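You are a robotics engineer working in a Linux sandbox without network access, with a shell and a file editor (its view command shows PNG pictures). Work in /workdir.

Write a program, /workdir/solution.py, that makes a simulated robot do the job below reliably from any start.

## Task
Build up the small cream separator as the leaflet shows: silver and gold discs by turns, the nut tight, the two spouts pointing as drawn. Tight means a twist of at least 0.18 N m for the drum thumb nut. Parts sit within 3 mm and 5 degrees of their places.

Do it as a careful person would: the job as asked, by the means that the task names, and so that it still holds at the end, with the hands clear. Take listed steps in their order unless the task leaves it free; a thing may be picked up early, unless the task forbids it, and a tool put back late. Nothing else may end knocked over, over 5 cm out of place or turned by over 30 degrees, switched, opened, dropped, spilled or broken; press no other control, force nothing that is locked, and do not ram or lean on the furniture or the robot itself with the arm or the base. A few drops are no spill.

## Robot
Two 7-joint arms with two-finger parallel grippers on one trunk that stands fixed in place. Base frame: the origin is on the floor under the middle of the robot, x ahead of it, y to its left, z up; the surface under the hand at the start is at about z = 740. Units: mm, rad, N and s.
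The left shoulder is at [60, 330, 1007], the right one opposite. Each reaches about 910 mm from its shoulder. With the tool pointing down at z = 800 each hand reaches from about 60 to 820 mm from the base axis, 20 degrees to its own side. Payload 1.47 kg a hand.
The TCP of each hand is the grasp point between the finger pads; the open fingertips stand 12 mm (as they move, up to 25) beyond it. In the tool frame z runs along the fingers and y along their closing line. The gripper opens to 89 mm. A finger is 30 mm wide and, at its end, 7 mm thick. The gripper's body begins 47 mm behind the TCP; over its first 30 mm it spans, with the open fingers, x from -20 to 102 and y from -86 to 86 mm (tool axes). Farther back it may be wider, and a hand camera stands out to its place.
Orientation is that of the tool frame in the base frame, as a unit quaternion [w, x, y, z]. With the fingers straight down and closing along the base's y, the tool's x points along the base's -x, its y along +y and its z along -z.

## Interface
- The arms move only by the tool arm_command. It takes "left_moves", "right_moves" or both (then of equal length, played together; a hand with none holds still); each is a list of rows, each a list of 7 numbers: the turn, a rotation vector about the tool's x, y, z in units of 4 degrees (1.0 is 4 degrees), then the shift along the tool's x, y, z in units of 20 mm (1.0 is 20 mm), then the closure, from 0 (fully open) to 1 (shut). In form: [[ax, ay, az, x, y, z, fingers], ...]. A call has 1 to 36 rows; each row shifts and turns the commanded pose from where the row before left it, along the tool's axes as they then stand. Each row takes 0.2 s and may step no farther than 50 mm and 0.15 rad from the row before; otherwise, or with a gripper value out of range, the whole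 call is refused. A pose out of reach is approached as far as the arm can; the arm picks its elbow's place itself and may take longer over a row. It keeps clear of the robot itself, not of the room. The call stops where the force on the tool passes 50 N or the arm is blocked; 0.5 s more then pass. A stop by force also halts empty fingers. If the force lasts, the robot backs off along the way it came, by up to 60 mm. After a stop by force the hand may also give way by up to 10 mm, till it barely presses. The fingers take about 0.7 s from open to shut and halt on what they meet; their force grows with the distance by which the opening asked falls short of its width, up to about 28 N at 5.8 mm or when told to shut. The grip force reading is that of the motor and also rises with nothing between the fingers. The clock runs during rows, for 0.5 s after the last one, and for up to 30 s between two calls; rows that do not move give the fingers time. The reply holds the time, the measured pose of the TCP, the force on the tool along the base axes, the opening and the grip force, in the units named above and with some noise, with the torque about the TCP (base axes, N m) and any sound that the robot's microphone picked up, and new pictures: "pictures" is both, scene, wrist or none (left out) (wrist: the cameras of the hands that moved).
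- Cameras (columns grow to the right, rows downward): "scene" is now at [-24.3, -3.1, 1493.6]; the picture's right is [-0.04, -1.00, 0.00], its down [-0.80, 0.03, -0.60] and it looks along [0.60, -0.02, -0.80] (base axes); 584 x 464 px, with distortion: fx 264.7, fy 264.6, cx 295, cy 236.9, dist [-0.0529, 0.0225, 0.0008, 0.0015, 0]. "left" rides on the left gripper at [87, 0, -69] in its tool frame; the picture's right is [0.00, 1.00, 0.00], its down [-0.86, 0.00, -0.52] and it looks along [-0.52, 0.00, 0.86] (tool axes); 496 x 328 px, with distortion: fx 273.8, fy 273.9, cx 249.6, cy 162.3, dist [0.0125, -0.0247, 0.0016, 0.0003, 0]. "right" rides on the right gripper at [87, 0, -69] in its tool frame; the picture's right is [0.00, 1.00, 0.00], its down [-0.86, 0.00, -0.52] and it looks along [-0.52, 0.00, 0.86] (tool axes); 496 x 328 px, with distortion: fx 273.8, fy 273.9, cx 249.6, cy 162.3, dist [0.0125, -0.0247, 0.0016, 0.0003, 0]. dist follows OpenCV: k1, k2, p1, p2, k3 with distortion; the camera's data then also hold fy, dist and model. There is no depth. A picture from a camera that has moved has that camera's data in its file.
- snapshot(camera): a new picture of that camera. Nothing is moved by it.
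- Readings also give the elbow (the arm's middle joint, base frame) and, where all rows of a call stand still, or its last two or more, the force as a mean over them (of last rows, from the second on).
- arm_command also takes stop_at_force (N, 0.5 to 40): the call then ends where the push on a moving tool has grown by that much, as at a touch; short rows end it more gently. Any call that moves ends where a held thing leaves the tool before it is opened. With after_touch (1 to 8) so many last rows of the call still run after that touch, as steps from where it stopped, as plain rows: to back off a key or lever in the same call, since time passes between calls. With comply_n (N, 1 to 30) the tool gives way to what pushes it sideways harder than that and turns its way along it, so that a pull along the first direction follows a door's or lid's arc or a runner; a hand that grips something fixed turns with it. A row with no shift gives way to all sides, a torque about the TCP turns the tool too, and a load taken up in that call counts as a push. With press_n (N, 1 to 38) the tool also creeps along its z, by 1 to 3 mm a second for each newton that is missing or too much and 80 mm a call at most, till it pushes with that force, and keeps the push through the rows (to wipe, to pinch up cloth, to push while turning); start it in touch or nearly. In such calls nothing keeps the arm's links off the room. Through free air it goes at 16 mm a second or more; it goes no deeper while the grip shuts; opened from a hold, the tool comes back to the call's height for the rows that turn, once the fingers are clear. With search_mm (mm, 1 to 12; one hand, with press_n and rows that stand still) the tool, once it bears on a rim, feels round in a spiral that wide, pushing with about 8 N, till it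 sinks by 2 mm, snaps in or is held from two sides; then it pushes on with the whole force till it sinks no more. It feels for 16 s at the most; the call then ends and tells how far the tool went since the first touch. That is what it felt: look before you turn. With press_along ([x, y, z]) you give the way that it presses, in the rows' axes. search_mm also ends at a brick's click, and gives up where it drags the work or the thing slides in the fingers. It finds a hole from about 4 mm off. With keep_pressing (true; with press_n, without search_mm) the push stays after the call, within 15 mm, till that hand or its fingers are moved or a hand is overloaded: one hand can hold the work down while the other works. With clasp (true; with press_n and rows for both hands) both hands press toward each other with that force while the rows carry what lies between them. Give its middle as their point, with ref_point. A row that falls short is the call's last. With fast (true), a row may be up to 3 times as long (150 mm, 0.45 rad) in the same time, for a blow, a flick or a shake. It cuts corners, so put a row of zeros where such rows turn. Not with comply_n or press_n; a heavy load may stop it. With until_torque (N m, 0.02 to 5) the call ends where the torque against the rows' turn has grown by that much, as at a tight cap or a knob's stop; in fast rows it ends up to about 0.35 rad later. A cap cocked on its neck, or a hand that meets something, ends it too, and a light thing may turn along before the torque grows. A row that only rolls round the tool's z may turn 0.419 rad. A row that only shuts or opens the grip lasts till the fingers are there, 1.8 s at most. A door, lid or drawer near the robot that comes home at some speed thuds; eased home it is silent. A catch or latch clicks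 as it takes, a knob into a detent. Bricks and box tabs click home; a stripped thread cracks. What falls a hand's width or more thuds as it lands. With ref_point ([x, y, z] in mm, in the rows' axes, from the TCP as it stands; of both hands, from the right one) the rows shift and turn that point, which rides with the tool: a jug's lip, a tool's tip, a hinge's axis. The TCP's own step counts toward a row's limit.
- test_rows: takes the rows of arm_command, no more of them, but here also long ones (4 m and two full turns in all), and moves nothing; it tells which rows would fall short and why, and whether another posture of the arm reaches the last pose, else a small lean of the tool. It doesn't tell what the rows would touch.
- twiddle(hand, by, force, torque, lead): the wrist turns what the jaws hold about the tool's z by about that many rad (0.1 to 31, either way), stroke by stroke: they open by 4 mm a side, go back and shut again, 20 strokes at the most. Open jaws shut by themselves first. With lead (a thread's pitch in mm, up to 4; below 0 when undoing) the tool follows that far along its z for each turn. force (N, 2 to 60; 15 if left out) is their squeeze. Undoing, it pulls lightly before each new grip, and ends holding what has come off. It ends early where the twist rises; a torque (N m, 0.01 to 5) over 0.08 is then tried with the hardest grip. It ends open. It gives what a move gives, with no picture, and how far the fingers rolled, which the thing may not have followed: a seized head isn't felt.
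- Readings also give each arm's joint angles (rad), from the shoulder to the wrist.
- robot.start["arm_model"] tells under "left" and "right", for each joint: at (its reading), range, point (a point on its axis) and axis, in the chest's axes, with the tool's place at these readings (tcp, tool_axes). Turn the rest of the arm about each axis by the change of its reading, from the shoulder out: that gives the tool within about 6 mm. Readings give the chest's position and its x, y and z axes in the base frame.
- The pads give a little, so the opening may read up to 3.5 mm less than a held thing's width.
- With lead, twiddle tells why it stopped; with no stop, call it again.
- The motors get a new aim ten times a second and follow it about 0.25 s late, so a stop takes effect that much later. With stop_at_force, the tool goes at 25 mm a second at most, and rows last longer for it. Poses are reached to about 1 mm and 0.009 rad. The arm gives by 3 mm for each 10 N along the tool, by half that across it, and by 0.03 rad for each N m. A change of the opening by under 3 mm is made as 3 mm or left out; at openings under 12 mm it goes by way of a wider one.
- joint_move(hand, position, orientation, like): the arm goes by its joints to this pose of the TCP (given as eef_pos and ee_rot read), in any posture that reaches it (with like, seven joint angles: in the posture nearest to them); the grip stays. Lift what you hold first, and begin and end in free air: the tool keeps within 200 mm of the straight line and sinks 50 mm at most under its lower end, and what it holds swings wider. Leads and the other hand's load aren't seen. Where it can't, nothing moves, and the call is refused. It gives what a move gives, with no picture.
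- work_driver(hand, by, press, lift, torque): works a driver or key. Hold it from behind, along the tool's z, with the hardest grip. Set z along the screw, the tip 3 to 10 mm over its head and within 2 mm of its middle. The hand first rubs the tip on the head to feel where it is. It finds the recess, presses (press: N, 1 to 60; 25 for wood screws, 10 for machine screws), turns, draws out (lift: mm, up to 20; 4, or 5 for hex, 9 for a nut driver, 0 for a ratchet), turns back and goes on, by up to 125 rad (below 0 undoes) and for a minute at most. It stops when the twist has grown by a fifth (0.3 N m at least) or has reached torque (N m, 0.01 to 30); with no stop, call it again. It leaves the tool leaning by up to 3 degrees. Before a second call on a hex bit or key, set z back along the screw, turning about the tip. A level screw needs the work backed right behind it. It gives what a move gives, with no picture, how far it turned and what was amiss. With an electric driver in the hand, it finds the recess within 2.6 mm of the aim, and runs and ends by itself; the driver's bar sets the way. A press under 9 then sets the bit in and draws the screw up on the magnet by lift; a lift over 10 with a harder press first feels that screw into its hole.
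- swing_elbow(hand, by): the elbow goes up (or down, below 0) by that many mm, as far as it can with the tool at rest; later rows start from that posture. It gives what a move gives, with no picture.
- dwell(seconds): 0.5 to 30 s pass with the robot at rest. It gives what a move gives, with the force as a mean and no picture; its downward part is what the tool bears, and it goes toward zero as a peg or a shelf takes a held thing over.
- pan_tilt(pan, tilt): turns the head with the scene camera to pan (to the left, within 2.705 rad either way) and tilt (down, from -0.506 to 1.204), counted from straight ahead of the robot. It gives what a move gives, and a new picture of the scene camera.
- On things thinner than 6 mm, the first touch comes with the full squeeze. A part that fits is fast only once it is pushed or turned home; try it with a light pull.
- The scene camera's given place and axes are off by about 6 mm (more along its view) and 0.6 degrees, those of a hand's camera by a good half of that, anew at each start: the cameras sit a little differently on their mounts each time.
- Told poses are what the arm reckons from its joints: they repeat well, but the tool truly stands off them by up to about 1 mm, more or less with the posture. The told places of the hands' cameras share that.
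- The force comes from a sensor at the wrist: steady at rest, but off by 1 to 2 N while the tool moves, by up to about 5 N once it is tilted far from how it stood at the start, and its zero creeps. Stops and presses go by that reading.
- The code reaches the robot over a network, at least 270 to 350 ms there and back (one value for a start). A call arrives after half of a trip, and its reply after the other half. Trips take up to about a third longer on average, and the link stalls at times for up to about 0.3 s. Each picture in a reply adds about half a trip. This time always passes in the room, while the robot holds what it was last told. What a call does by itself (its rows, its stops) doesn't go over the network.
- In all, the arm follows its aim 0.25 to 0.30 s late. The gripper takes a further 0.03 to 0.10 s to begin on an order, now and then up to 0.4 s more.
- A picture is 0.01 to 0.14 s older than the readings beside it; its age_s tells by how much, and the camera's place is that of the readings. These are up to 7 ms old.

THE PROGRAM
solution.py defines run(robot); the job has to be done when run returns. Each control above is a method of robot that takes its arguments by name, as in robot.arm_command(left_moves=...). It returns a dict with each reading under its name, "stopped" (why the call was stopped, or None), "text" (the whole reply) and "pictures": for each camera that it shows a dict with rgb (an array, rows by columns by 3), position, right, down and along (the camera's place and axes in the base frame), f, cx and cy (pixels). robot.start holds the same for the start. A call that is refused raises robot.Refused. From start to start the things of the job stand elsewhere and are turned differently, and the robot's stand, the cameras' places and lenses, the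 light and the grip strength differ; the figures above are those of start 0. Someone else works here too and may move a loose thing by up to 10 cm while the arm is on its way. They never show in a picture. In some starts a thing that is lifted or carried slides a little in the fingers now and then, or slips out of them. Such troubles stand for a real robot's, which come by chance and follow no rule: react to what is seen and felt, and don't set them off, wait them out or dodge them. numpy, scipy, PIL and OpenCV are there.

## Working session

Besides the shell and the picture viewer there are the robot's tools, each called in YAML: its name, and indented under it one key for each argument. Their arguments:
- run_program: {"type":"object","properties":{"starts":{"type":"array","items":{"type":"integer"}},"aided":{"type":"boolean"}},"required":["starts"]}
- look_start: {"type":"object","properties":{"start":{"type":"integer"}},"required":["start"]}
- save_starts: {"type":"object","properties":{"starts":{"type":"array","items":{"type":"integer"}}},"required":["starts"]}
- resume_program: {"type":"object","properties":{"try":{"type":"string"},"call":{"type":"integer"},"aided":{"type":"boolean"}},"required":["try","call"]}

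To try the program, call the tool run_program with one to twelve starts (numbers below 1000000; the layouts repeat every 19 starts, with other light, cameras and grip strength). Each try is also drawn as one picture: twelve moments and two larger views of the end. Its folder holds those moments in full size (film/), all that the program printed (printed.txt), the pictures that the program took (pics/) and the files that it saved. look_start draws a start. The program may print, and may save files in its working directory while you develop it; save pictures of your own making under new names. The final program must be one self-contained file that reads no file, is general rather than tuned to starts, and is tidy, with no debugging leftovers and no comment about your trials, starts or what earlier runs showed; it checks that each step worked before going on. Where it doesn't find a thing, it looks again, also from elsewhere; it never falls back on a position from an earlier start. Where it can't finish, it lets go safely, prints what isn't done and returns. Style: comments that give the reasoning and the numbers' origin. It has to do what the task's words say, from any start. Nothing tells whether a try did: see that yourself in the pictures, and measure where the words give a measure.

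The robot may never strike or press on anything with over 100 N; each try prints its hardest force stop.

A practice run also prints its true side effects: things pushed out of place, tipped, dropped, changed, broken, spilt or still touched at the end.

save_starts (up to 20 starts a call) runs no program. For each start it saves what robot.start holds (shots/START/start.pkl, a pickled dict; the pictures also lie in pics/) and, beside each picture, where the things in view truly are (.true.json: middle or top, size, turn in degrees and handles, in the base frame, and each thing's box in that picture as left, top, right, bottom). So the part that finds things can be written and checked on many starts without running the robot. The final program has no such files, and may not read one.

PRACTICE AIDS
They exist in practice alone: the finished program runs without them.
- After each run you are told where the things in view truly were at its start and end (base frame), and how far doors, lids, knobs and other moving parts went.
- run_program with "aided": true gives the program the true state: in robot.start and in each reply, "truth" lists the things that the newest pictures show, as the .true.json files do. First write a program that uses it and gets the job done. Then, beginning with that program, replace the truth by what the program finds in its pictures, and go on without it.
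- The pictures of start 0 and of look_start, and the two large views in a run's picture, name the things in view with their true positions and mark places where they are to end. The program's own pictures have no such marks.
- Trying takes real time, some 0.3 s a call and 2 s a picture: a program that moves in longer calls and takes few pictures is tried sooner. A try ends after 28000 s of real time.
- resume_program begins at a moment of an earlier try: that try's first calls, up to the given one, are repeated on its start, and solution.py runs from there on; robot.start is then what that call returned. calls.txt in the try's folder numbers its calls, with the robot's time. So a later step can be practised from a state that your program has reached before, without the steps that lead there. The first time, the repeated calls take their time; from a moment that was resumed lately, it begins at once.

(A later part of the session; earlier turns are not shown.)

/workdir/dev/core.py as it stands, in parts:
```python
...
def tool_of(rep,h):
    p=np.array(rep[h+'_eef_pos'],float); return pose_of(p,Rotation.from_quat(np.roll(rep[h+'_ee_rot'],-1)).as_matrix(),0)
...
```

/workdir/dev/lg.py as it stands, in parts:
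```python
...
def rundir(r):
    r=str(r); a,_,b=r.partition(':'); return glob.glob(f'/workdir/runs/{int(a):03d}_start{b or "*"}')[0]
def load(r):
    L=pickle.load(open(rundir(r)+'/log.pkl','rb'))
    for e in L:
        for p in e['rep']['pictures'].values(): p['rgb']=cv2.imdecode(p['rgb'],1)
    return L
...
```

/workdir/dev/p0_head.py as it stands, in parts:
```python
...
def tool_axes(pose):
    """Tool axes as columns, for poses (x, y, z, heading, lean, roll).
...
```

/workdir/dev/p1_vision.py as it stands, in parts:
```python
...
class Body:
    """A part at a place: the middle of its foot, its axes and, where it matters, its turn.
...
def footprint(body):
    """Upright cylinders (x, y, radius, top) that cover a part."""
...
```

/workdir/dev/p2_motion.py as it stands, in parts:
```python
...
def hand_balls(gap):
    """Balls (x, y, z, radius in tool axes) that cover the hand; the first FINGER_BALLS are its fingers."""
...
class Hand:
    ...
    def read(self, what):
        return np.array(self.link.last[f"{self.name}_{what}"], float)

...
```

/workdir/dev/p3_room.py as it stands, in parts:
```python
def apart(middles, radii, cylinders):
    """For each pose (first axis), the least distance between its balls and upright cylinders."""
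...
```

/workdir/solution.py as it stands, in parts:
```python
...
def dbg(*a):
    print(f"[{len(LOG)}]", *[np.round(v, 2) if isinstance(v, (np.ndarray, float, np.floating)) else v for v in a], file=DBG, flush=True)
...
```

```bash
cd /workdir/dev; grep -n -B6 -A8 "fingers met" ../runs/036_start72/dbg.txt | cut -c1-200; grep -n -B8 -A6 "felt" ../runs/036_start73/dbg.txt | cut -c1-200; python3 - <<'E'
from lg import *
for run in ('36:72','36:73'):
    L=pickle.load(open(rundir(run)+'/log.pkl','rb'))
    print(L[0].keys())
    for e in L:
        r=e['rep']
        if r.get('stopped') and e['tag'] in('down','place'):
            h='left' if 'left_moves' in e.get('args',e.get('kw',{})) else 'right'
            print(run,e['n'],e['tag'],h,r['stopped'][:90],r[h+'_eef_pos'],r[h+'_wrist_force'],r[h+'_joint angles'])
E
```

```text
97-[124] held [ 1.11  0.33 -0.68] tip 0.28 0.95 0.45 0.72 67.5
98-[125] held [ 1.06 -0.03 -0.87] tip 0.12 0.94 0.48 0.72 67.5
99-[128] placed -0.11 [-0.3 -0.2  0.4] 67.5 [0. 0. 0.]
100-[131] check hood [-0.   -0.   -0.35] tip 0.55 0.91 1.0
101-[131] ===== nut left [469.11  70.51 768.2    7.61   0.     0.  ] [550.76  -0.37 931.26 -33.95   0.     0.  ] -37.62
102-[132] look nut [1.84 0.09 0.06] 1.0 1.0
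103:[134] TROUBLE the fingers met something over the thumb nut 
104-[140] search ['nut'] [470.95  70.61 740.  ] 0
105-[141]   stock nut [470.  70. 740.] 1.0
106-[141] ===== nut right [470.47  70.48 768.21 174.29   0.     0.  ] [550.76  -0.37 931.26  33.89   0.     0.  ] -30.77
107-[143] look nut [-0.33 -0.85 -0.  ] 1.0 0.97
108-[145] down 0.98 1.31
109-[146] gap 26.9 24.8 [-3.  -0.8  5.9]
110-[146] shut [-0.24 -0.56 -0.  ] 0.99 0.19
111-[147] held [-0.27  0.25  0.17] tip 0.26 0.97 0.85 0.99 26.9
105-[138] shut [-0.18 -0.86  0.  ] 0.84 0.2
106-[139] held [-0.58 -0.29  0.86] tip 0.67 0.96 0.77 0.84 26.4
107-[140] held [-0.22 -0.06  0.43] tip 0.72 0.98 0.83 0.84 26.4
108-[141] held [-0.57 -0.41  0.44] tip 0.31 0.93 0.78 0.84 26.4
109-[143] placed 29.51 [ 1.  -0.6  1.1] 26.4 [0. 0. 0.]
110-[145] held [-0.29  0.33  0.24] tip 0.73 0.98 0.87 0.84 26.4
111-[147] placed 29.11 [-0.4 -0.1  1.8] 26.4 [0. 0. 0.]
112-[148]   TEXT arm_command ['the left tool went since the first touch: [-3.6, -4.0, -6.6]', 'stopped in row 3 (left hand): it sank and bears again, or is held from two sides; the commanded pose is n
113:[150] felt 8.41 [ 0.1 -0.1  0.2] 26.4
114-[152] held [-0.31  0.1   0.08] tip 0.7 0.96 0.96 0.84 26.4
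115-[155] placed 6.01 [ 0.3 -0.2  0.1] 26.4 [0. 0. 0.]
116-[156]   TEXT arm_command ['the left tool went since the first touch: [0.0, 2.6, -2.2]']
117:[157] felt -2.09 [-3.1 -1.3 10.5] 26.0
118-[159] ===== nut left [721.32 181.91 768.2  -12.62   0.     0.  ] [548.03  -0.22 931.73 -34.09   0.     0.  ] -56.82
119-[160] look nut [-1.21  0.86  0.06] 1.0 1.0
120-[162] down 0.97 1.32
121-[163] gap 26.0 22.3 [-0.1  0.   0.7]
122-[163] shut [0.11 0.01 0.  ] 0.91 0.22
123-[164] held [-0.04 -0.15 -0.22] tip 0.36 1.0 0.96 0.91 26.0
dict_keys(['n', 'call', 'args', 'rep', 'tag'])
36:72 37 place left stopped in row 13 (left hand): the force on the tool changed by as much as was asked; the  [550.7, -1.2, 904.5] [0.2, -0.1, 0.3] [0.925, 0.494, -0.408, 1.602, 0.215, 1.087, -0.093]
36:72 115 place left stopped in row 13 (left hand): the force on the tool changed by as much as was asked; the  [550.7, 0.4, 913.5] [-0.4, -0.3, 1.1] [1.018, 0.506, -0.529, 1.587, 0.265, 1.122, -0.169]
36:72 128 place left stopped in row 14 (left hand): the force on the tool changed by as much as was asked; the  [551.5, -2.2, 878.9] [-0.3, -0.2, 0.4] [1.002, 0.548, -0.504, 1.623, 0.295, 1.047, -0.187]
36:72 134 down left stopped in row 9 (left hand): the force on the tool changed by as much as was asked; the c [471.5, 70.6, 798.5] [0.0, -0.2, 0.4] [1.126, 0.368, -0.572, 2.173, 0.325, 0.672, 0.461]
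36:72 151 place right stopped in row 8 (right hand): the force on the tool changed by as much as was asked; the  [549.1, -2.8, 943.3] [-1.6, -0.3, 0.6] [0.443, 0.436, 0.173, 1.534, -0.052, 1.192, 0.026]
36:72 181 place right stopped in row 14 (right hand): the force on the tool changed by as much as was asked; the [603.4, -8.4, 893.8] [-1.5, -0.5, 0.8] [0.518, 0.616, 0.019, 1.393, -0.005, 1.131, 2.229]
36:72 194 place right stopped in row 14 (right hand): the force on the tool changed by as much as was asked; the [571.9, -49.4, 922.9] [-1.2, -0.4, 0.6] [0.602, 0.424, -0.124, 1.609, 0.059, 1.117, 0.042]
36:72 207 place right stopped in row 13 (right hand): the force on the tool changed by as much as was asked; the [572.4, -49.1, 958.1] [-1.2, -0.2, 0.8] [0.576, 0.394, -0.096, 1.55, 0.047, 1.197, 0.054]
36:72 220 place right stopped in row 14 (right hand): the force on the tool changed by as much as was asked; the [552.1, 0.6, 962.5] [-1.4, -0.2, 0.7] [0.59, 0.429, 0.003, 1.484, -0.007, 1.234, 0.007]
36:72 233 place left stopped in row 13 (left hand): the force on the tool changed by as much as was asked; the  [550.9, 0.1, 1050.4] [-0.3, 0.6, -0.4] [0.208, 0.449, 0.538, 1.271, -0.222, 1.468, 0.129]
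dict_keys(['n', 'call', 'args', 'rep', 'tag'])
36:73 37 place left stopped in row 14 (left hand): the force on the tool changed by as much as was asked; the  [548.9, 0.6, 904.8] [-0.1, -0.1, 0.5] [0.913, 0.482, -0.394, 1.614, 0.202, 1.084, -0.627]
36:73 115 place left stopped in row 14 (left hand): the force on the tool changed by as much as was asked; the  [548.8, 1.2, 913.7] [-0.1, 0.0, 1.1] [1.152, 0.559, -0.714, 1.576, 0.384, 1.164, -0.236]
36:73 130 place right stopped in row 13 (right hand): the force on the tool changed by as much as was asked; the [551.4, 1.0, 879.7] [-0.5, 0.0, 1.0] [-0.024, 0.632, 0.787, 1.62, -0.49, 1.093, 0.298]
36:73 143 place left stopped in row 3 (left hand): the force on the tool changed by as much as was asked; the c [720.5, 180.6, 800.2] [1.0, -0.6, 1.1] [-0.101, 0.764, 0.391, 1.59, -0.461, 0.583, 0.279]
36:73 147 place left stopped in row 3 (left hand): the force on the tool changed by as much as was asked; the c [719.4, 180.3, 799.8] [-0.4, -0.1, 1.8] [-0.096, 0.763, 0.386, 1.588, -0.457, 0.592, 0.284]
36:73 148 place left stopped in row 3 (left hand): it sank and bears again, or is held from two sides; the comm [717.3, 175.7, 792.8] [0.3, 0.3, 0.1] [-0.077, 0.77, 0.372, 1.592, -0.461, 0.579, 0.281]
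36:73 150 place left stopped in row 7 (left hand): the force on the tool changed by as much as was asked; the c [717.9, 175.9, 779.1] [0.1, -0.1, 0.2] [-0.068, 0.796, 0.36, 1.588, -0.469, 0.555, 0.286]
36:73 155 place left stopped in row 9 (left hand): the force on the tool changed by as much as was asked; the c [720.3, 180.8, 776.7] [0.3, -0.2, 0.1] [-0.075, 0.805, 0.354, 1.583, -0.456, 0.546, 0.278]
36:73 168 place left stopped in row 7 (left hand): the force on the tool changed by as much as was asked; the c [548.2, 0.7, 938.2] [-0.2, 0.1, 0.6] [0.091, 0.508, 0.644, 1.545, -0.319, 1.203, 0.199]
36:73 196 place right stopped in row 14 (right hand): the force on the tool changed by as much as was asked; the [569.3, -50.7, 893.7] [-1.2, -0.1, 0.2] [0.028, 0.499, 0.571, 1.67, -0.295, 1.058, 0.321]
36:73 209 place right stopped in row 13 (right hand): the force on the tool changed by as much as was asked; the [568.0, -51.0, 923.6] [-0.9, -0.7, 0.1] [0.19, 0.429, 0.374, 1.63, -0.162, 1.117, 0.237]
36:73 223 place right stopped in row 13 (right hand): the force on the tool changed by as much as was asked; the [571.0, -50.7, 958.4] [-1.0, -0.2, 0.1] [0.335, 0.393, 0.201, 1.56, -0.082, 1.196, 0.127]
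36:73 236 place right stopped in row 14 (right hand): the force on the tool changed by as much as was asked; the [549.4, 0.0, 961.3] [-0.7, 0.0, 0.5] [0.377, 0.422, 0.269, 1.517, -0.113, 1.213, 0.072]
36:73 256 place left stopped in row 13 (left hand): the force on the tool changed by as much as was asked; the  [548.4, -0.1, 1050.6] [-0.3, -0.5, -0.7] [0.237, 0.442, 0.503, 1.271, -0.215, 1.475, 0.646]
```

```bash
cd /workdir/dev; python3 - <<'E'
from rz2 import *
for run,n in (('36:72',134),('36:73',143),('36:73',150),('36:73',155)):
    L=load(run); s=int(run[3:]); last={}
    for e in L[:n]:
        for t in e['rep'].get('truth',[]) or []:
            if t['name']!='cone disc': last[t['name']]=t
    pose=tool_of(L[n-1]['rep'],'left'); print(run,n,pose, L[n-1]['rep']['left_elbow'], L[n-1]['rep']['left_torque'])
    for t in last.values():
        if np.linalg.norm(np.array(t['centre'][:2])-pose[:2])<260: print('   ',t['name'],t['centre'],t['size'],t['yaw'],t['foot_top_z'])
E
ls ../runs/036_start73 ../runs/036_start73/film | head -40; python3 lg.py 36:73 140-156 1 3
```

```text
36:72 134 [471.5   70.6  798.5    7.45   0.2   -0.47] [149.1, 210.0, 1264.2] [0.02, 0.01, -0.01]
    drum base [551.0, 0.0, 874.0] [68.0, 68.0, 78.0] 0.0 [835.0, 914.0]
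    top disc [551.0, 0.0, 883.0] [57.0, 57.0, 27.0] -132.0 [869.0, 897.0]
    drum hood [550.0, -1.0, 873.0] [68.0, 68.0, 60.0] -5.0 [843.0, 903.0]
    milk tank [653.0, 187.0, 794.0] [166.0, 166.0, 108.0] -32.0 [740.0, 848.0]
    drum thumb nut [470.0, 71.0, 746.0] [27.0, 27.0, 13.0] 55.0 [740.0, 753.0]
../runs/036_start73:
calls.txt
dbg.txt
film
film.png
log.pkl
pics
printed.txt
solution.py
states.pkl

../runs/036_start73/film:
00_0s.png
01_24s.png
02_70s.png
03_100s.png
04_150s.png
05_189s.png
06_276s.png
07_347s.png
08_436s.png
09_552s.png
10_811s.png
11_941s.pngTraceback (most recent call last):
  File "<stdin>", line 9, in <module>
KeyError: 'size'
```

View /workdir/tmp/a.png

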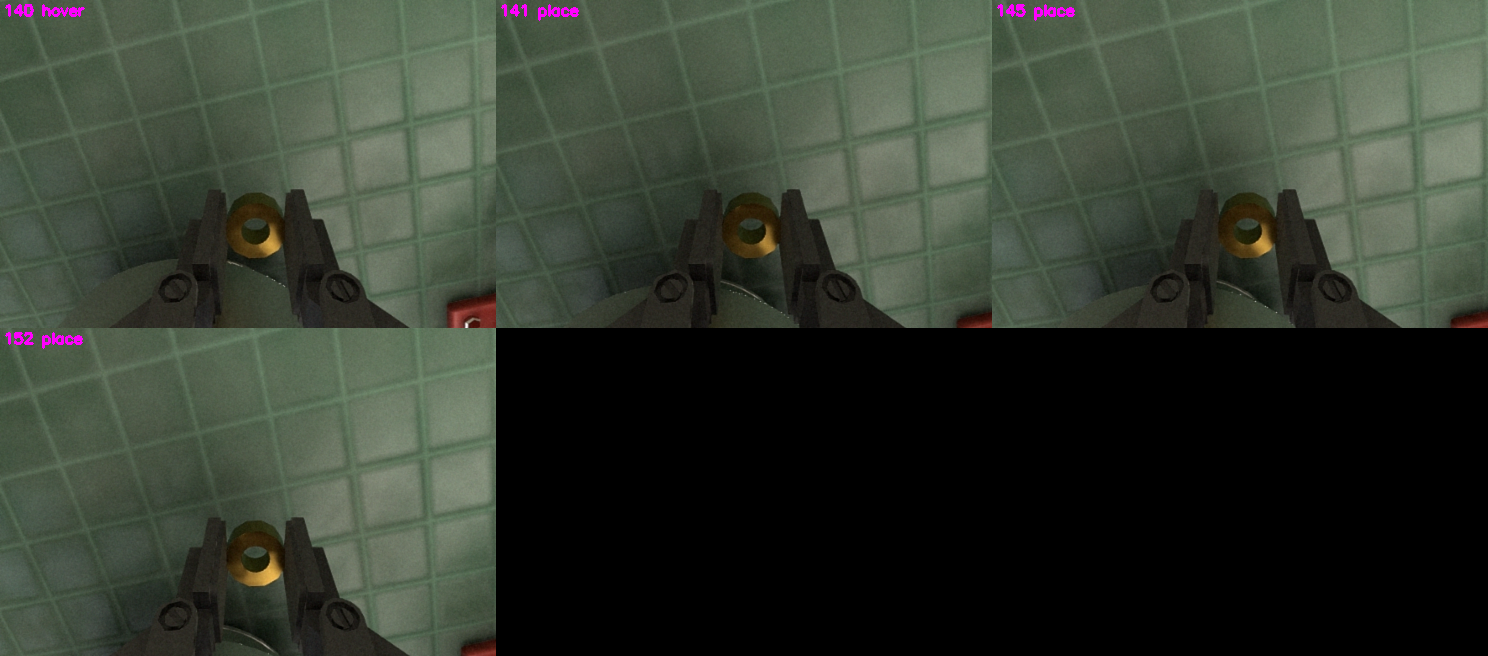

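```bash
cd /workdir/dev; python3 - <<'E'
from rz2 import *
for run,ns in (('36:72',(134,)),('36:73',(143,150,155))):
    L=load(run); s=int(run[3:]); last={}
    for n in ns:
      for e in L[:n]:
        for t in e['rep'].get('truth',[]) or []:
            if t['name']!='cone disc': last[t['name']]=t
      pose=tool_of(L[n-1]['rep'],'left'); print(run,n,pose, L[n-1]['rep']['left_elbow'], L[n-1]['rep']['left_torque'])
      for t in last.values():
        if 'centre' in t and np.linalg.norm(np.array(t['centre'][:2])-pose[:2])<260: print('   ',t['name'],t['centre'],t.get('size'),t.get('yaw'),t.get('foot_top_z'))
    seq=[]
    for e in L:
        for t in e['rep'].get('truth',[]) or []:
            if t['name']=='milk tank' and (not seq or seq[-1][1]!=t['centre']): seq.append((e['n'],t['centre']))
    print(seq[:12])
E
grep -n "stock\|=====\|neighbour" ../runs/036_start73/dbg.txt | cut -c1-180
```

```text
36:72 134 [471.5   70.6  798.5    7.45   0.2   -0.47] [149.1, 210.0, 1264.2] [0.02, 0.01, -0.01]
    drum base [551.0, 0.0, 874.0] [68.0, 68.0, 78.0] 0.0 [835.0, 914.0]
    top disc [551.0, 0.0, 883.0] [57.0, 57.0, 27.0] -132.0 [869.0, 897.0]
    drum hood [550.0, -1.0, 873.0] [68.0, 68.0, 60.0] -5.0 [843.0, 903.0]
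    milk tank [653.0, 187.0, 794.0] [166.0, 166.0, 108.0] -32.0 [740.0, 848.0]
    drum thumb nut [470.0, 71.0, 746.0] [27.0, 27.0, 13.0] 55.0 [740.0, 753.0]
    separator stand crank [652.0, 0.0, 781.0] None None None
    peg board [434.0, 273.0, 760.0] [250.0, 160.0, 40.0] -94.0 [740.0, 780.0]
[(1, [653.0, 187.0, 794.0]), (229, [653.0, 187.0, 824.0]), (230, [551.0, 0.0, 1026.0]), (231, [551.0, 0.0, 1011.0]), (232, [551.0, 0.0, 1009.0]), (233, [551.0, 0.0, 995.0])]
36:73 143 [720.5  180.6  800.2  -13.    16.3    0.12] [298.9, 334.1, 1185.1] [0.09, 0.12, 0.01]
    drum base [551.0, 0.0, 874.0] [68.0, 68.0, 78.0] 90.0 [835.0, 914.0]
    top disc [550.0, 0.0, 883.0] [57.0, 57.0, 27.0] -135.0 [869.0, 897.0]
    drum hood [550.0, 0.0, 873.0] [68.0, 68.0, 60.0] -39.0 [843.0, 903.0]
    milk tank [626.0, 237.0, 794.0] [166.0, 166.0, 108.0] 152.0 [740.0, 848.0]
    drum thumb nut [723.0, 181.0, 776.0] [27.0, 27.0, 13.0] -115.0 [769.0, 782.0]
    separator stand crank [652.0, 0.0, 781.0] None None None
36:73 150 [717.9  175.9  779.1  -13.66  15.91   0.64] [305.0, 328.1, 1177.2] [0.02, 0.04, 0.02]
    drum base [551.0, 0.0, 874.0] [68.0, 68.0, 78.0] 90.0 [835.0, 914.0]
    top disc [550.0, 0.0, 883.0] [57.0, 57.0, 27.0] -135.0 [869.0, 897.0]
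    drum hood [550.0, 0.0, 873.0] [68.0, 68.0, 60.0] -39.0 [843.0, 903.0]
    milk tank [611.0, 238.0, 794.0] [166.0, 166.0, 108.0] 152.0 [740.0, 848.0]
    drum thumb nut [720.0, 176.0, 755.0] [27.0, 27.0, 13.0] -115.0 [748.0, 761.0]
    separator stand crank [652.0, 0.0, 781.0] None None None
36:73 155 [720.3  180.8  776.7  -12.88  15.96   0.07] [305.9, 330.0, 1175.0] [0.04, 0.07, 0.02]
    drum base [551.0, 0.0, 874.0] [68.0, 68.0, 78.0] 90.0 [835.0, 914.0]
    top disc [550.0, 0.0, 883.0] [57.0, 57.0, 27.0] -135.0 [869.0, 897.0]
    drum hood [550.0, 0.0, 873.0] [68.0, 68.0, 60.0] -39.0 [843.0, 903.0]
    milk tank [609.0, 238.0, 794.0] [166.0, 166.0, 108.0] 152.0 [740.0, 848.0]
    drum thumb nut [722.0, 181.0, 752.0] [27.0, 27.0, 13.0] -115.0 [746.0, 759.0]
    separator stand crank [652.0, 0.0, 781.0] None None None
[(1, [642.0, 312.0, 794.0]), (135, [641.0, 228.0, 794.0]), (140, [629.0, 236.0, 794.0]), (141, [626.0, 237.0, 794.0]), (144, [625.0, 237.0, 794.0]), (148, [616.0, 236.0, 797.0]), (149, [614.0, 237.0, 794.0]), (150, [611.0, 238.0, 794.0]), (155, [609.0, 238.0, 794.0]), (156, [602.0, 240.0, 794.0]), (165, [567.0, 270.0, 794.0]), (251, [567.0, 269.0, 794.0])]
5:[26]   stock tank [639. 311. 740.] 0.82
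6:[26]   stock milk [ 435. -232.  740.] 0.98
7:[26]   stock cream [ 644. -186.  740.] 1.0
8:[26]   stock chamber [ 526. -427.  740.] 0.98
9:[26]   stock hood [356. -44. 740.] 1.0
10:[26]   stock base [377. 119. 740.] 0.93
11:[26]   stock top [457. 400. 762.] 0.98
12:[26]   stock silver [367. 226. 762.] 1.0
13:[26]   stock silver [368. 313. 762.] 1.0
14:[26]   stock silver [456. 312. 762.] 0.97
15:[26]   stock gold [455. 224. 762.] 0.99
16:[26]   stock gold [370. 402. 762.] 0.99
17:[26]   stock float [ 662. -394.  740.] 1.0
18:[26]   stock nut [786.  63. 740.] 1.0
21:[27] ===== base left [377.1  118.6  809.19 -33.7    0.     0.  ] [548.03  -0.22 904.74 -62.7    0.     0.  ] -54.62
31:[40] ===== silver left [456.09 312.19 777.09 -22.57   0.     0.  ] [548.03  -0.22 875.61 -34.09   0.     0.  ] -55.66
41:[53] ===== gold left [454.51 224.2  777.07 -15.02   0.     0.  ] [548.03  -0.22 875.61 -34.09   0.     0.  ] -57.11
51:[66] ===== silver left [366.53 225.54 777.08 -18.83   0.     0.  ] [548.03  -0.22 876.61 -34.09   0.     0.  ] -51.75
61:[79] ===== gold left [369.51 401.85 777.08  13.08   0.     0.  ] [548.03  -0.22 881.41 -34.09   0.     0.  ] -49.59
71:[92] ===== silver left [367.2  313.5  778.96  -3.07  -8.     0.  ] [547.38   0.22 887.99 -34.09  -8.     0.  ] -48.37
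81:[105] ===== top left [457.42 399.88 804.8    9.98   0.     0.  ] [548.03  -0.22 912.62 -34.09   0.     0.  ] -56.61
91:[118] ===== hood right [356.36 -43.95 775.57  43.99   0.     0.  ] [548.03  -0.22 879.06  34.05   0.     0.  ] -57.3
101:[133] ===== nut left [786.59  62.59 771.37 -20.21  16.     0.  ] [720.19 179.96 771.36 -12.81  16.     0.  ] -40.35
118:[159] ===== nut left [721.32 181.91 768.2  -12.62   0.     0.  ] [548.03  -0.22 931.73 -34.09   0.     0.  ] -56.82
134:[185] ===== milk right [ 473.66 -270.22  788.82   44.69    0.      0.  ] [567.21 -51.02 893.29  20.69   0.     0.  ] -53.45
146:[199] ===== cream right [ 687.73 -217.8   788.82   53.88    0.      0.  ] [565.82 -51.52 923.29  19.13   0.     0.  ] -52.53
159:[213] ===== chamber right [ 506.24 -477.49  793.81  -21.76    0.      0.  ] [570.16 -49.81 958.29  24.05   0.     0.  ] -55.93
169:[226] ===== float right [ 661.94 -394.34  777.72   -6.1     0.      0.  ] [548.03  -0.22 961.23  34.05   0.     0.  ] -56.7
179:[239] ===== tank left [639.47 311.31 848.3   -1.85   0.     0.  ] [ 548.03   -0.22 1049.8   -34.09    0.      0.  ] -56.85
183:[247]   stock tank [564. 269. 740.] 0.94
184:[247] ===== tank left [564.01 269.32 848.41  -6.87   0.     0.  ] [ 548.03   -0.22 1049.8    -4.09    0.      0.  ] -55.04
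```

```bash
cd /workdir/dev; cat > jumps.py <<'E'
from lg import *
import re,sys
for d in sorted(sum([glob.glob(f'/workdir/runs/{r}_start*') for r in sys.argv[1:]],[])):
    if not os.path.exists(d+'/log.pkl'): continue
    L=pickle.load(open(d+'/log.pkl','rb')); txt=open(d+'/dbg.txt').read()
    S=[(int(m[1]),m[2]) for m in re.finditer(r'\[(\d+)\] ===== (\w+)',txt)]
    N={'drum base':'base','top disc':'top','drum hood':'hood','milk spout':'milk','cream spout':'cream','float chamber':'chamber','float':'float','milk tank':'tank','drum thumb nut':'nut'}
    last={}; out=[]
    for e in L:
        if not e['rep']['pictures']: continue
        cur=([None]+[k for a,k in S if a<e['n']])[-1]
        for t in e['rep'].get('truth',[]) or []:
            k=N.get(t['name'])
            if not k: continue
            c=np.array(t['centre'])
            if k in last and np.linalg.norm(c-last[k][1])>3.5 and last[k][1][2]<800 and not(cur==k and e['tag']!='look') and abs(c[2]-last[k][1][2])<4 and not any(kk==k and last[k][0]<=a+4 and a+4<e['n'] for a,kk in S):
                out.append(f"{k} {last[k][0]}-{e['n']}({cur},{e['tag']}) {np.linalg.norm(c-last[k][1]):.0f}")
            last[k]=(e['n'],c)
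    print(d[-11:],' | '.join(out))
E
python3 jumps.py 032 033 036; ls ../runs | cut -c1-3 | uniq -c | tr '\n' ' '
```

```text
032_start19 
032_start22 
032_start26 
032_start42 tank 28-29(None,marks) 84
033_start55 
033_start56 
033_start57 
033_start58 
033_start59 
033_start60 
033_start61 
033_start62 
033_start63 
033_start64 
033_start65 
033_start66 base 27-30(base,look) 30
036_start67 float 213-214(float,look) 68
036_start68 
036_start69 
036_start70 
036_start71 base 26-29(None,marks) 51
036_start72 
036_start73 tank 133-135(nut,look) 84 | tank 139-140(nut,hover) 14 | tank 145-152(nut,place) 14 | tank 152-160(nut,look) 9 | tank 164-165(nut,hover) 46
036_start74 
036_start75 
036_start76 
036_start77 
036_start78 
      1 002       1 003       1 004       1 005       1 006      12 007       1 008       6 009       6 010       6 011      10 012       6 013      12 014       1 015       1 016       1 017       1 018       1 019       1 020       1 021       1 022       1 023       1 024       1 025       6 026       6 027       6 028      12 029       1 030      12 031       4 032      12 033       1 034       6 035      12 036 
```

```bash
cd /workdir/dev; python3 - <<'E'
from rz2 import *
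L=load('36:72'); pose=tool_of(L[133]['rep'],'left'); gap=L[133]['rep']['left_finger_gap']; print(pose,gap)
b=hand_balls(gap); m=pose[:3]+b[:,:3]@tool_axes(pose).T
cy=np.vstack([footprint(Body('stand',[550,0,740],yaw=0)),footprint(Body('hood',[550,0,843]))])
for bb,mm in zip(b,m):
    d=apart(mm[None,None],bb[3],cy)[0]
    if d<25: print(bb,mm,d)
print(footprint(Body('stand',[550,0,740],yaw=0))[:6])
print(L[133]['rep']['text'][:900])
E
python3 lg.py 36:72 132-134 2 2; grep -n "hand_balls\|knuck" *.py | head
```

```text
[471.5   70.6  798.5    7.45   0.2   -0.47] 48.0
[10.   27.5  18.38  6.  ] [485.06  44.49 780.38] 14.713389171673128
[ 0.   30.    1.38 15.  ] [475.4   40.84 797.37] 12.05188036774733
[  0.    32.   -21.62  14.  ] [475.55  39.04 820.38] 12.061902850997555
[  0.    60.16 -57.96  13.  ] [479.04  11.4  856.95] 1.7268217597617959
[  0.  27. -72.  29.] [474.68  44.38 870.72] 5.8770983287568015
[ 93.  -6. -83.  23.] [562.56  89.25 881.77] 20.80460239995356
[ 93.   6. -83.  23.] [564.12  77.36 881.87] 13.302976583568437
[  0.   0. -72.  28.] [471.18  71.16 870.5 ] 23.618917950205834
[[550.   0.  58. 852.]
 [517. -43.  26. 753.]
 [517.  43.  26. 753.]
 [583. -43.  26. 753.]
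 [583.  43.  26. 753.]
 [616.   0.  17. 822.]]
time_s: 435.0
left_eef_pos: [471.5, 70.6, 798.5]
left_ee_rot: [0.004, 0.998, 0.065, 0.002]
left_wrist_force: [0.0, -0.2, 0.4]
left_torque: [0.02, 0.01, -0.01]
left_finger_gap: 48.0
left_finger_force: 0.1
left_joint angles: [1.126, 0.368, -0.572, 2.173, 0.325, 0.672, 0.461]
left_elbow: [149.1, 210.0, 1264.2]
right_eef_pos: [340.0, -560.0, 1070.4]
right_ee_rot: [-0.001, 0.94, -0.34, 0.001]
right_wrist_force: [-1.7, -0.2, 0.5]
right_torque: [0.04, -0.25, 0.01]
right_finger_gap: 0.0
right_finger_force: 23.1
right_joint angles: [-0.845, -0.401, 0.124, 2.135, 0.052, 1.403, -0.044]
right_elbow: [20.9, -275.9, 1296.9]
left joints allow a turn about the tool's z of: [3.84, -2.967]
chest position: [0.0, 0.0, 1006.9]
chest axes: [[1.0, 0.0, 0.0], [0.0, 1.0, 0.0], [0.0, 0.0, 1.0]]
head pan, tilt: [-0.098, 0.922]
stopped in row 9 (left hand): the force on the tool changed by as much as was asked; the
p2_motion.py:20:def hand_balls(gap):
p2_motion.py:104:        local = hand_balls(gap)
p3_room.py:325:    balls = hand_balls(pinch.opening)
t3.py:8:        for b in hand_balls(60):
```

View /workdir/tmp/a.png

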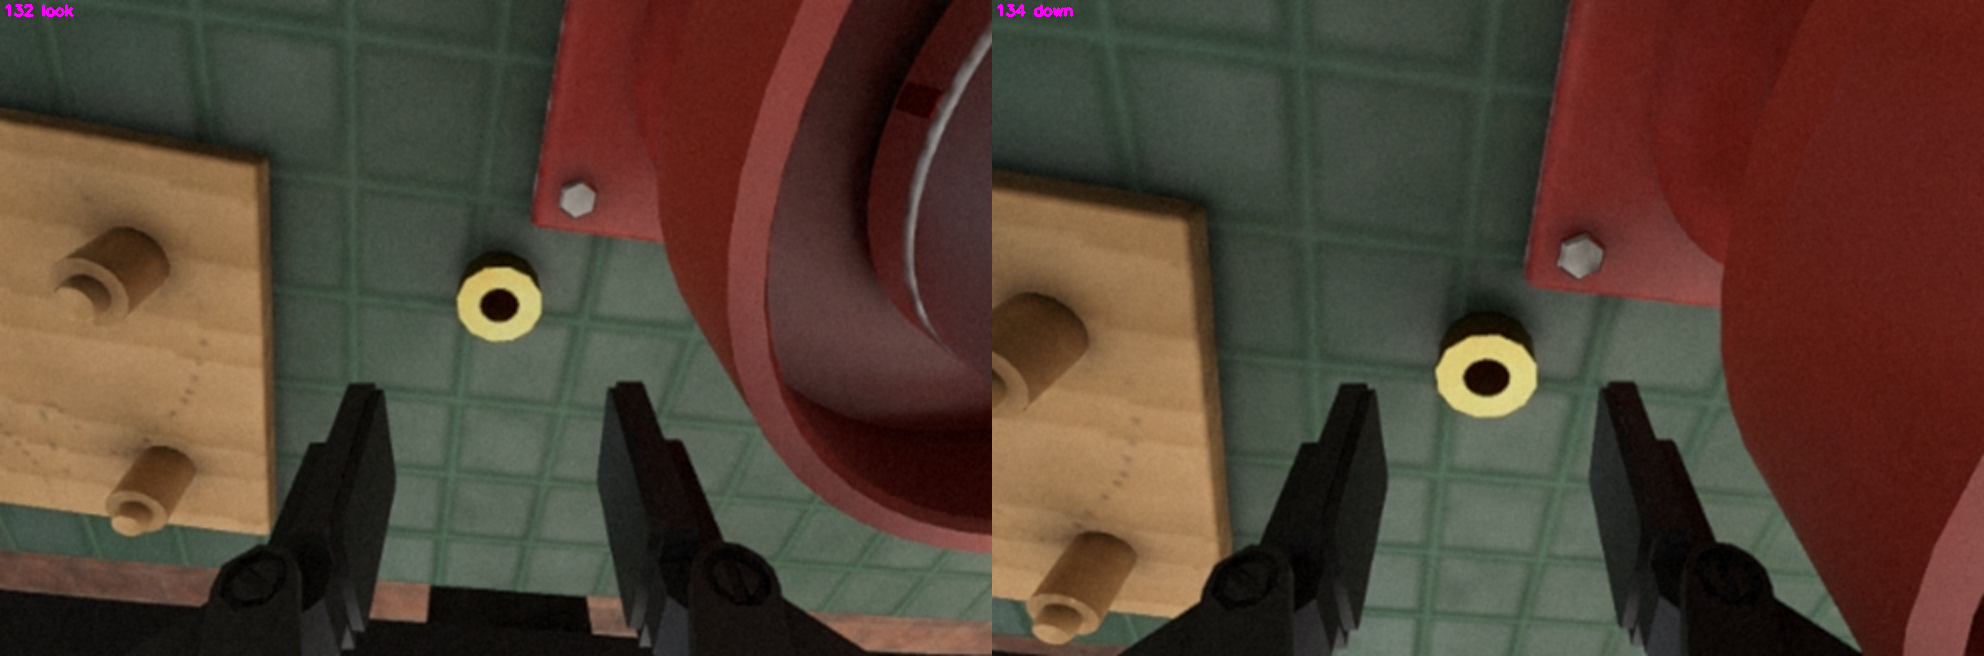

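```bash
cd /workdir/dev; cat dry.py | head -60; cat hook.py; cat build.py
```

```text
from core import *
import sys,time
def setup(s):
    job=Job(FakeRobot(s)); room=job.room
    B=true_bodies(s); room.stack=[B[-1]]; room.loose=B[:-1]
    discs=[b for b in room.loose if b.kind=='silver']
    for b in discs[1::2]: b.kind='gold'
    for b in room.loose:
        if b.kind not in PERIODS: b.yaw=None
    room.leaflet=find_leaflet(View(job.link.robot.start['pictures']['scene']))
    room.pegs=[b.foot for b in room.loose if b.foot[2]>750]; job.ground=[b.foot for b in room.loose]
    for h in job.hands: h.aim=h.home()
    return job
def play(job,t):
    room=job.room; h=t.hand; grip=GRIPS[t.body.kind]
    r1=room.route(h,h.home(),raised(t.pick,LOOK_RISE),grip.opening)
    h.hold(t.body,t.pick); room.loose.remove(t.body)
    t0=time.time(); r2=room.route(h,raised(t.pick,30),raised(t.place,t.lift),grip.width,h.load); h.load=None
    return f"{t.body.kind[:3]}:{h.name[0]}"+(f"{r2[0][2]-t.pick[2]:.0f}{'' if len(r2)==5 else 'S'}/{time.time()-t0:.1f}" if r2 else '')+('' if r1 else '!R1')+('' if r2 else '!R2')
if __name__=='__main__':
  for s in map(int,sys.argv[1:]):
    job=setup(s); room=job.room; out=[]; t0=time.time()
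    for kind,seat in STEPS:
        t=job.plan(kind,seat)
        if np.linalg.norm(t.target.foot[:2]-room.stack[0].foot[:2])>20:
            out.append(play(job,t)+f'>{t.target.foot[:2]}'); room.loose.append(Body(kind,t.target.foot,yaw=None if t.body.yaw is None else t.body.yaw+t.place[3]-t.pick[3])); t=job.plan(kind,seat)
        out.append(play(job,t))
        room.stack.append(job.target(None,kind,seat))
    print(s,' '.join(out),f'{time.time()-t0:.0f}s',flush=True)


# ---- development wrapper ----
import pickle, traceback, time, random
LOG = []
TAG = [""]
DBG = open("dbg.txt", "w")
STATES = {}
JOB = []
INJECT = 0.0
STATE = None
PREP = []
#CONFIG
class Spy:
    def __init__(s, robot):
        s._r = robot; s.start = robot.start; s.Refused = robot.Refused; s.n = 0; s.done = set()
        s.rnd = random.Random(str(robot.start["right_eef_pos"]) + str(INJECT))
    def __getattr__(s, name):
        def f(**k):
            slip = False
            if INJECT and name == "arm_command" and TAG[0] == "hover":
                key = [a for a in k if a.endswith("_moves")][0]; job = JOB[0]; hand = job.hands[key[0] == "r"]
                if hand.load and len(job.room.stack) not in s.done:
                    s.done.add(len(job.room.stack))
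                    if s.rnd.random() < INJECT:
                        rows = [list(r) for r in k[key][:s.rnd.randint(2, min(len(k[key]), 16))]]
                        rows[-1][6] = max(0, 1 - (hand.gap() + 8) / 89); slip = True
                        k = {key: rows}; dbg("INJECT", hand.load.kind, len(rows))
            r = getattr(s._r, name)(**k); s.n += 1
            if slip:
                r = dict(r); r["stopped"] = "injected slip"; hand.opening = 89 * (1 - rows[-1][6])
            rec = {a: b for a, b in r.items() if a != "pictures"}
            rec["pictures"] = {c: {a: (cv2.imencode(".png", b)[1] if a == "rgb" else b) for a, b in p.items()} for c, p in (r.get("pictures") or {}).items()}
            LOG.append(dict(n=s.n, call=name, args=k, rep=rec, tag=TAG[0]))
            if "out of reach" in r["text"]:
                dbg("  SHORT", [l[:230] for l in r["text"].split("\n") if "out of reach" in l])
            odd = [l for l in r["text"].split("\n") if not l.startswith(("left", "right", "chest", "head pan", "time_s", "fingers rolled", "strokes", "picture", "taken")) and "as much as was asked" not in l]
            if odd: dbg("  TEXT", name, [l[:200] for l in odd])
            return r
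        return f
def dbg(*a):
    print(f"[{len(LOG)}]", *[np.round(v, 2) if isinstance(v, (np.ndarray, float, np.floating)) else v for v in a], file=DBG, flush=True)
np.set_printoptions(suppress=True, linewidth=200)
def _b(b): return (b.kind, b.foot.tolist(), np.array(b.axes).tolist(), None if b.yaw is None else float(b.yaw))
def dump(job):
    r = job.room; L = lambda v: [np.array(x).tolist() for x in v]
    return dict(mounts=L(h.mount for h in job.hands), centres=L(job.centres[h] for h in job.hands), stack=[_b(b) for b in r.stack], loose=[_b(b) for b in r.loose],
                pegs=L(r.pegs), leaflet=L(r.leaflet), ground=L(job.ground), hints=L(job.hints), fallen=sorted(job.fallen), tight=job.nut_tight,
                bearer=job.bearer and job.bearer.name, start={k: job.link.robot.start[k] for k in ("chest position", "chest axes", "arm_model")},
                last={k: v for k, v in job.link.last.items() if k.startswith(("left_", "right_"))}, opening=[h.opening for h in job.hands])
def restore(robot, s):
    robot.start = {**s["last"], **robot.start, **s["start"]}
    job = Job(robot); r = job.room; A = lambda v: [np.array(x) for x in v]; B = lambda v: [Body(k, f, np.array(a), y) for k, f, a, y in v]
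    for h, m, c, o in zip(job.hands, A(s["mounts"]), A(s["centres"]), s["opening"]): h.mount = m; job.centres[h] = c; h.opening = o
    r.stack, r.loose, r.pegs, r.leaflet, job.fallen = B(s["stack"]), B(s["loose"]), A(s["pegs"]), tuple(A(s["leaflet"])), set(s["fallen"]) if isinstance(s.get("fallen"), list) else set()
    job.ground, job.hints, job.nut_tight = A(s["ground"]), A(s["hints"]), s["tight"]
    job.bearer = {h.name: h for h in job.hands}.get(s["bearer"])
    return job
_install, _init = Job.install, Job.__init__
def install(self, kind, seat):
    STATES[len(LOG)] = dump(self); _install(self, kind, seat)
def init(self, robot):
    _init(self, robot); JOB[:] = [self]
Job.install, Job.__init__ = install, init
_run = run
Grip.rolls = False
def prep(job, kind, lean, end, up, nth=0):
    """take a part with this lean, and let it go with the lean `end` at a free place"""
    body = [b for b in job.room.loose if b.kind == kind and b.tip_angle() < 1 and (kind not in ON_PEGS or b.foot[2] > 750)][nth]; grip = GRIPS[kind]; best = (np.inf,)
    P = job.room.free_places(body, job.ground, body.shape.radius + 45)[:60]
    for hand in job.hands:
        picks = grip.poses(body.foot, hand.outward(body.foot) + np.arange(-140.0, 141, 10), lean, 1)
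        a = pose_costs(job.room, hand, picks, 65, grip.opening, [body], 1)
        spots = np.array([(*p[:2], TABLE + up, hand.outward(p) + t, end, 0) for p in P for t in range(-135, 136, 15)])
        b = pose_costs(job.room, hand, spots, 60, grip.opening, [Body(kind, P[0])], 3)
        best = min(best, (a.min() + b.min(), hand, picks[a.argmin()], spots[b.argmin()]), key=lambda v: v[0])
    if len(best) < 2: dbg("no prep"); return
    _, hand, pick, spot = best
    t = Transfer(hand, grip, body, pick, Body(kind, np.r_[spot[:2], TABLE]), spot, 60, 0)
    job.grasp(t); job.stand_up(t); job.search()
_pts = Job.plan_to_stand
def pts(self, body, seat, least):
    t = _pts(self, body, seat, least)
    if t and PREP and t.grip is FLAT_GRIP: t.cost -= 1000
    return t
Job.plan_to_stand = pts
def _dev(robot):
    if STATE: job = restore(robot, STATE)
    else:
        job = Job(robot); job.persist(job.find_stand); job.persist(job.survey)
    if STATE: job.fallen.update(job.missing())
    for item in PREP: job.persist(prep, job, *item)
    for kind, seat in STEPS[len(job.room.stack) - 1:][:COUNT]:
        if not job.persist(job.install, kind, seat):
            dbg("GAVE UP", kind); print("gave up", kind)
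            if kind not in ("silver", "gold", "top", "nut", "float"): break
            job.room.stack.append(job.target(None, kind, seat))
            while True:
                try: job.missing(); break
                except ValueError: job.room.loose.remove([b for b in job.room.loose if b.kind == kind][-1])
def run(robot):
    global print
    try:
        if INJECT:
            import builtins
            print = lambda *a, **k: builtins.print(*a, **k) if k or not a[0].startswith("Trouble") else None
        (_dev if INJECT or STATE or PREP else _run)(Spy(robot))
    except Exception:
        dbg(traceback.format_exc()); print(traceback.format_exc()[-200:])
    finally:
        pickle.dump(LOG, open("log.pkl", "wb")); pickle.dump(STATES, open("states.pkl", "wb"))
        print("calls", len(LOG), "cpu", round(time.process_time(), 1))
# build.py [inject=P] [state=RUN:start:call] [count=N] [tries=N]
import sys,glob,ast,pickle
o=dict(a.split('=') for a in sys.argv[1:])
src=''.join(open(f).read() for f in sorted(glob.glob('/workdir/dev/p[0-9]_*.py')))
if 'final' in o:
    import re
    src=''.join(l for l in src.splitlines(True) if not re.match(r'\s*(if .*: )?(dbg\(|TAG\[0\])',l))
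    assert 'dbg' not in src and 'TAG' not in src
    ast.parse(src); open('/workdir/solution.py','w').write(src); sys.exit()
cfg=f"INJECT = {o.get('inject',0)}\nCOUNT = {o.get('count',20)}\nTRIES = {o.get('tries','TRIES')}\n"
cfg+=f"PREP = {[[p.split(',')[0],*map(int,p.split(',')[1:])] for p in o['prep'].split(';')] if 'prep' in o else []}\n"
if 'state' in o:
    import numpy as np
    r,s,c=o['state'].split(':'); d=glob.glob(f'/workdir/runs/{int(r):03d}_start{s}*')[0]
    S=pickle.load(open(d+'/states.pkl','rb'))
    def plain(v): return {k:plain(x) for k,x in v.items()} if isinstance(v,dict) else [plain(x) for x in v] if isinstance(v,(list,tuple)) else v.tolist() if hasattr(v,'tolist') else v
    if int(c) not in S: print('calls with state',list(S)); sys.exit(1)
    cfg+=f"STATE = {plain(S[int(c)])!r}\n"
src+=open('/workdir/dev/hook.py').read().replace('#CONFIG\n',cfg)
if 'exp' in o: src+=open('/workdir/dev/'+o['exp']).read()
ast.parse(src); open('/workdir/solution.py','w').write(src)
```

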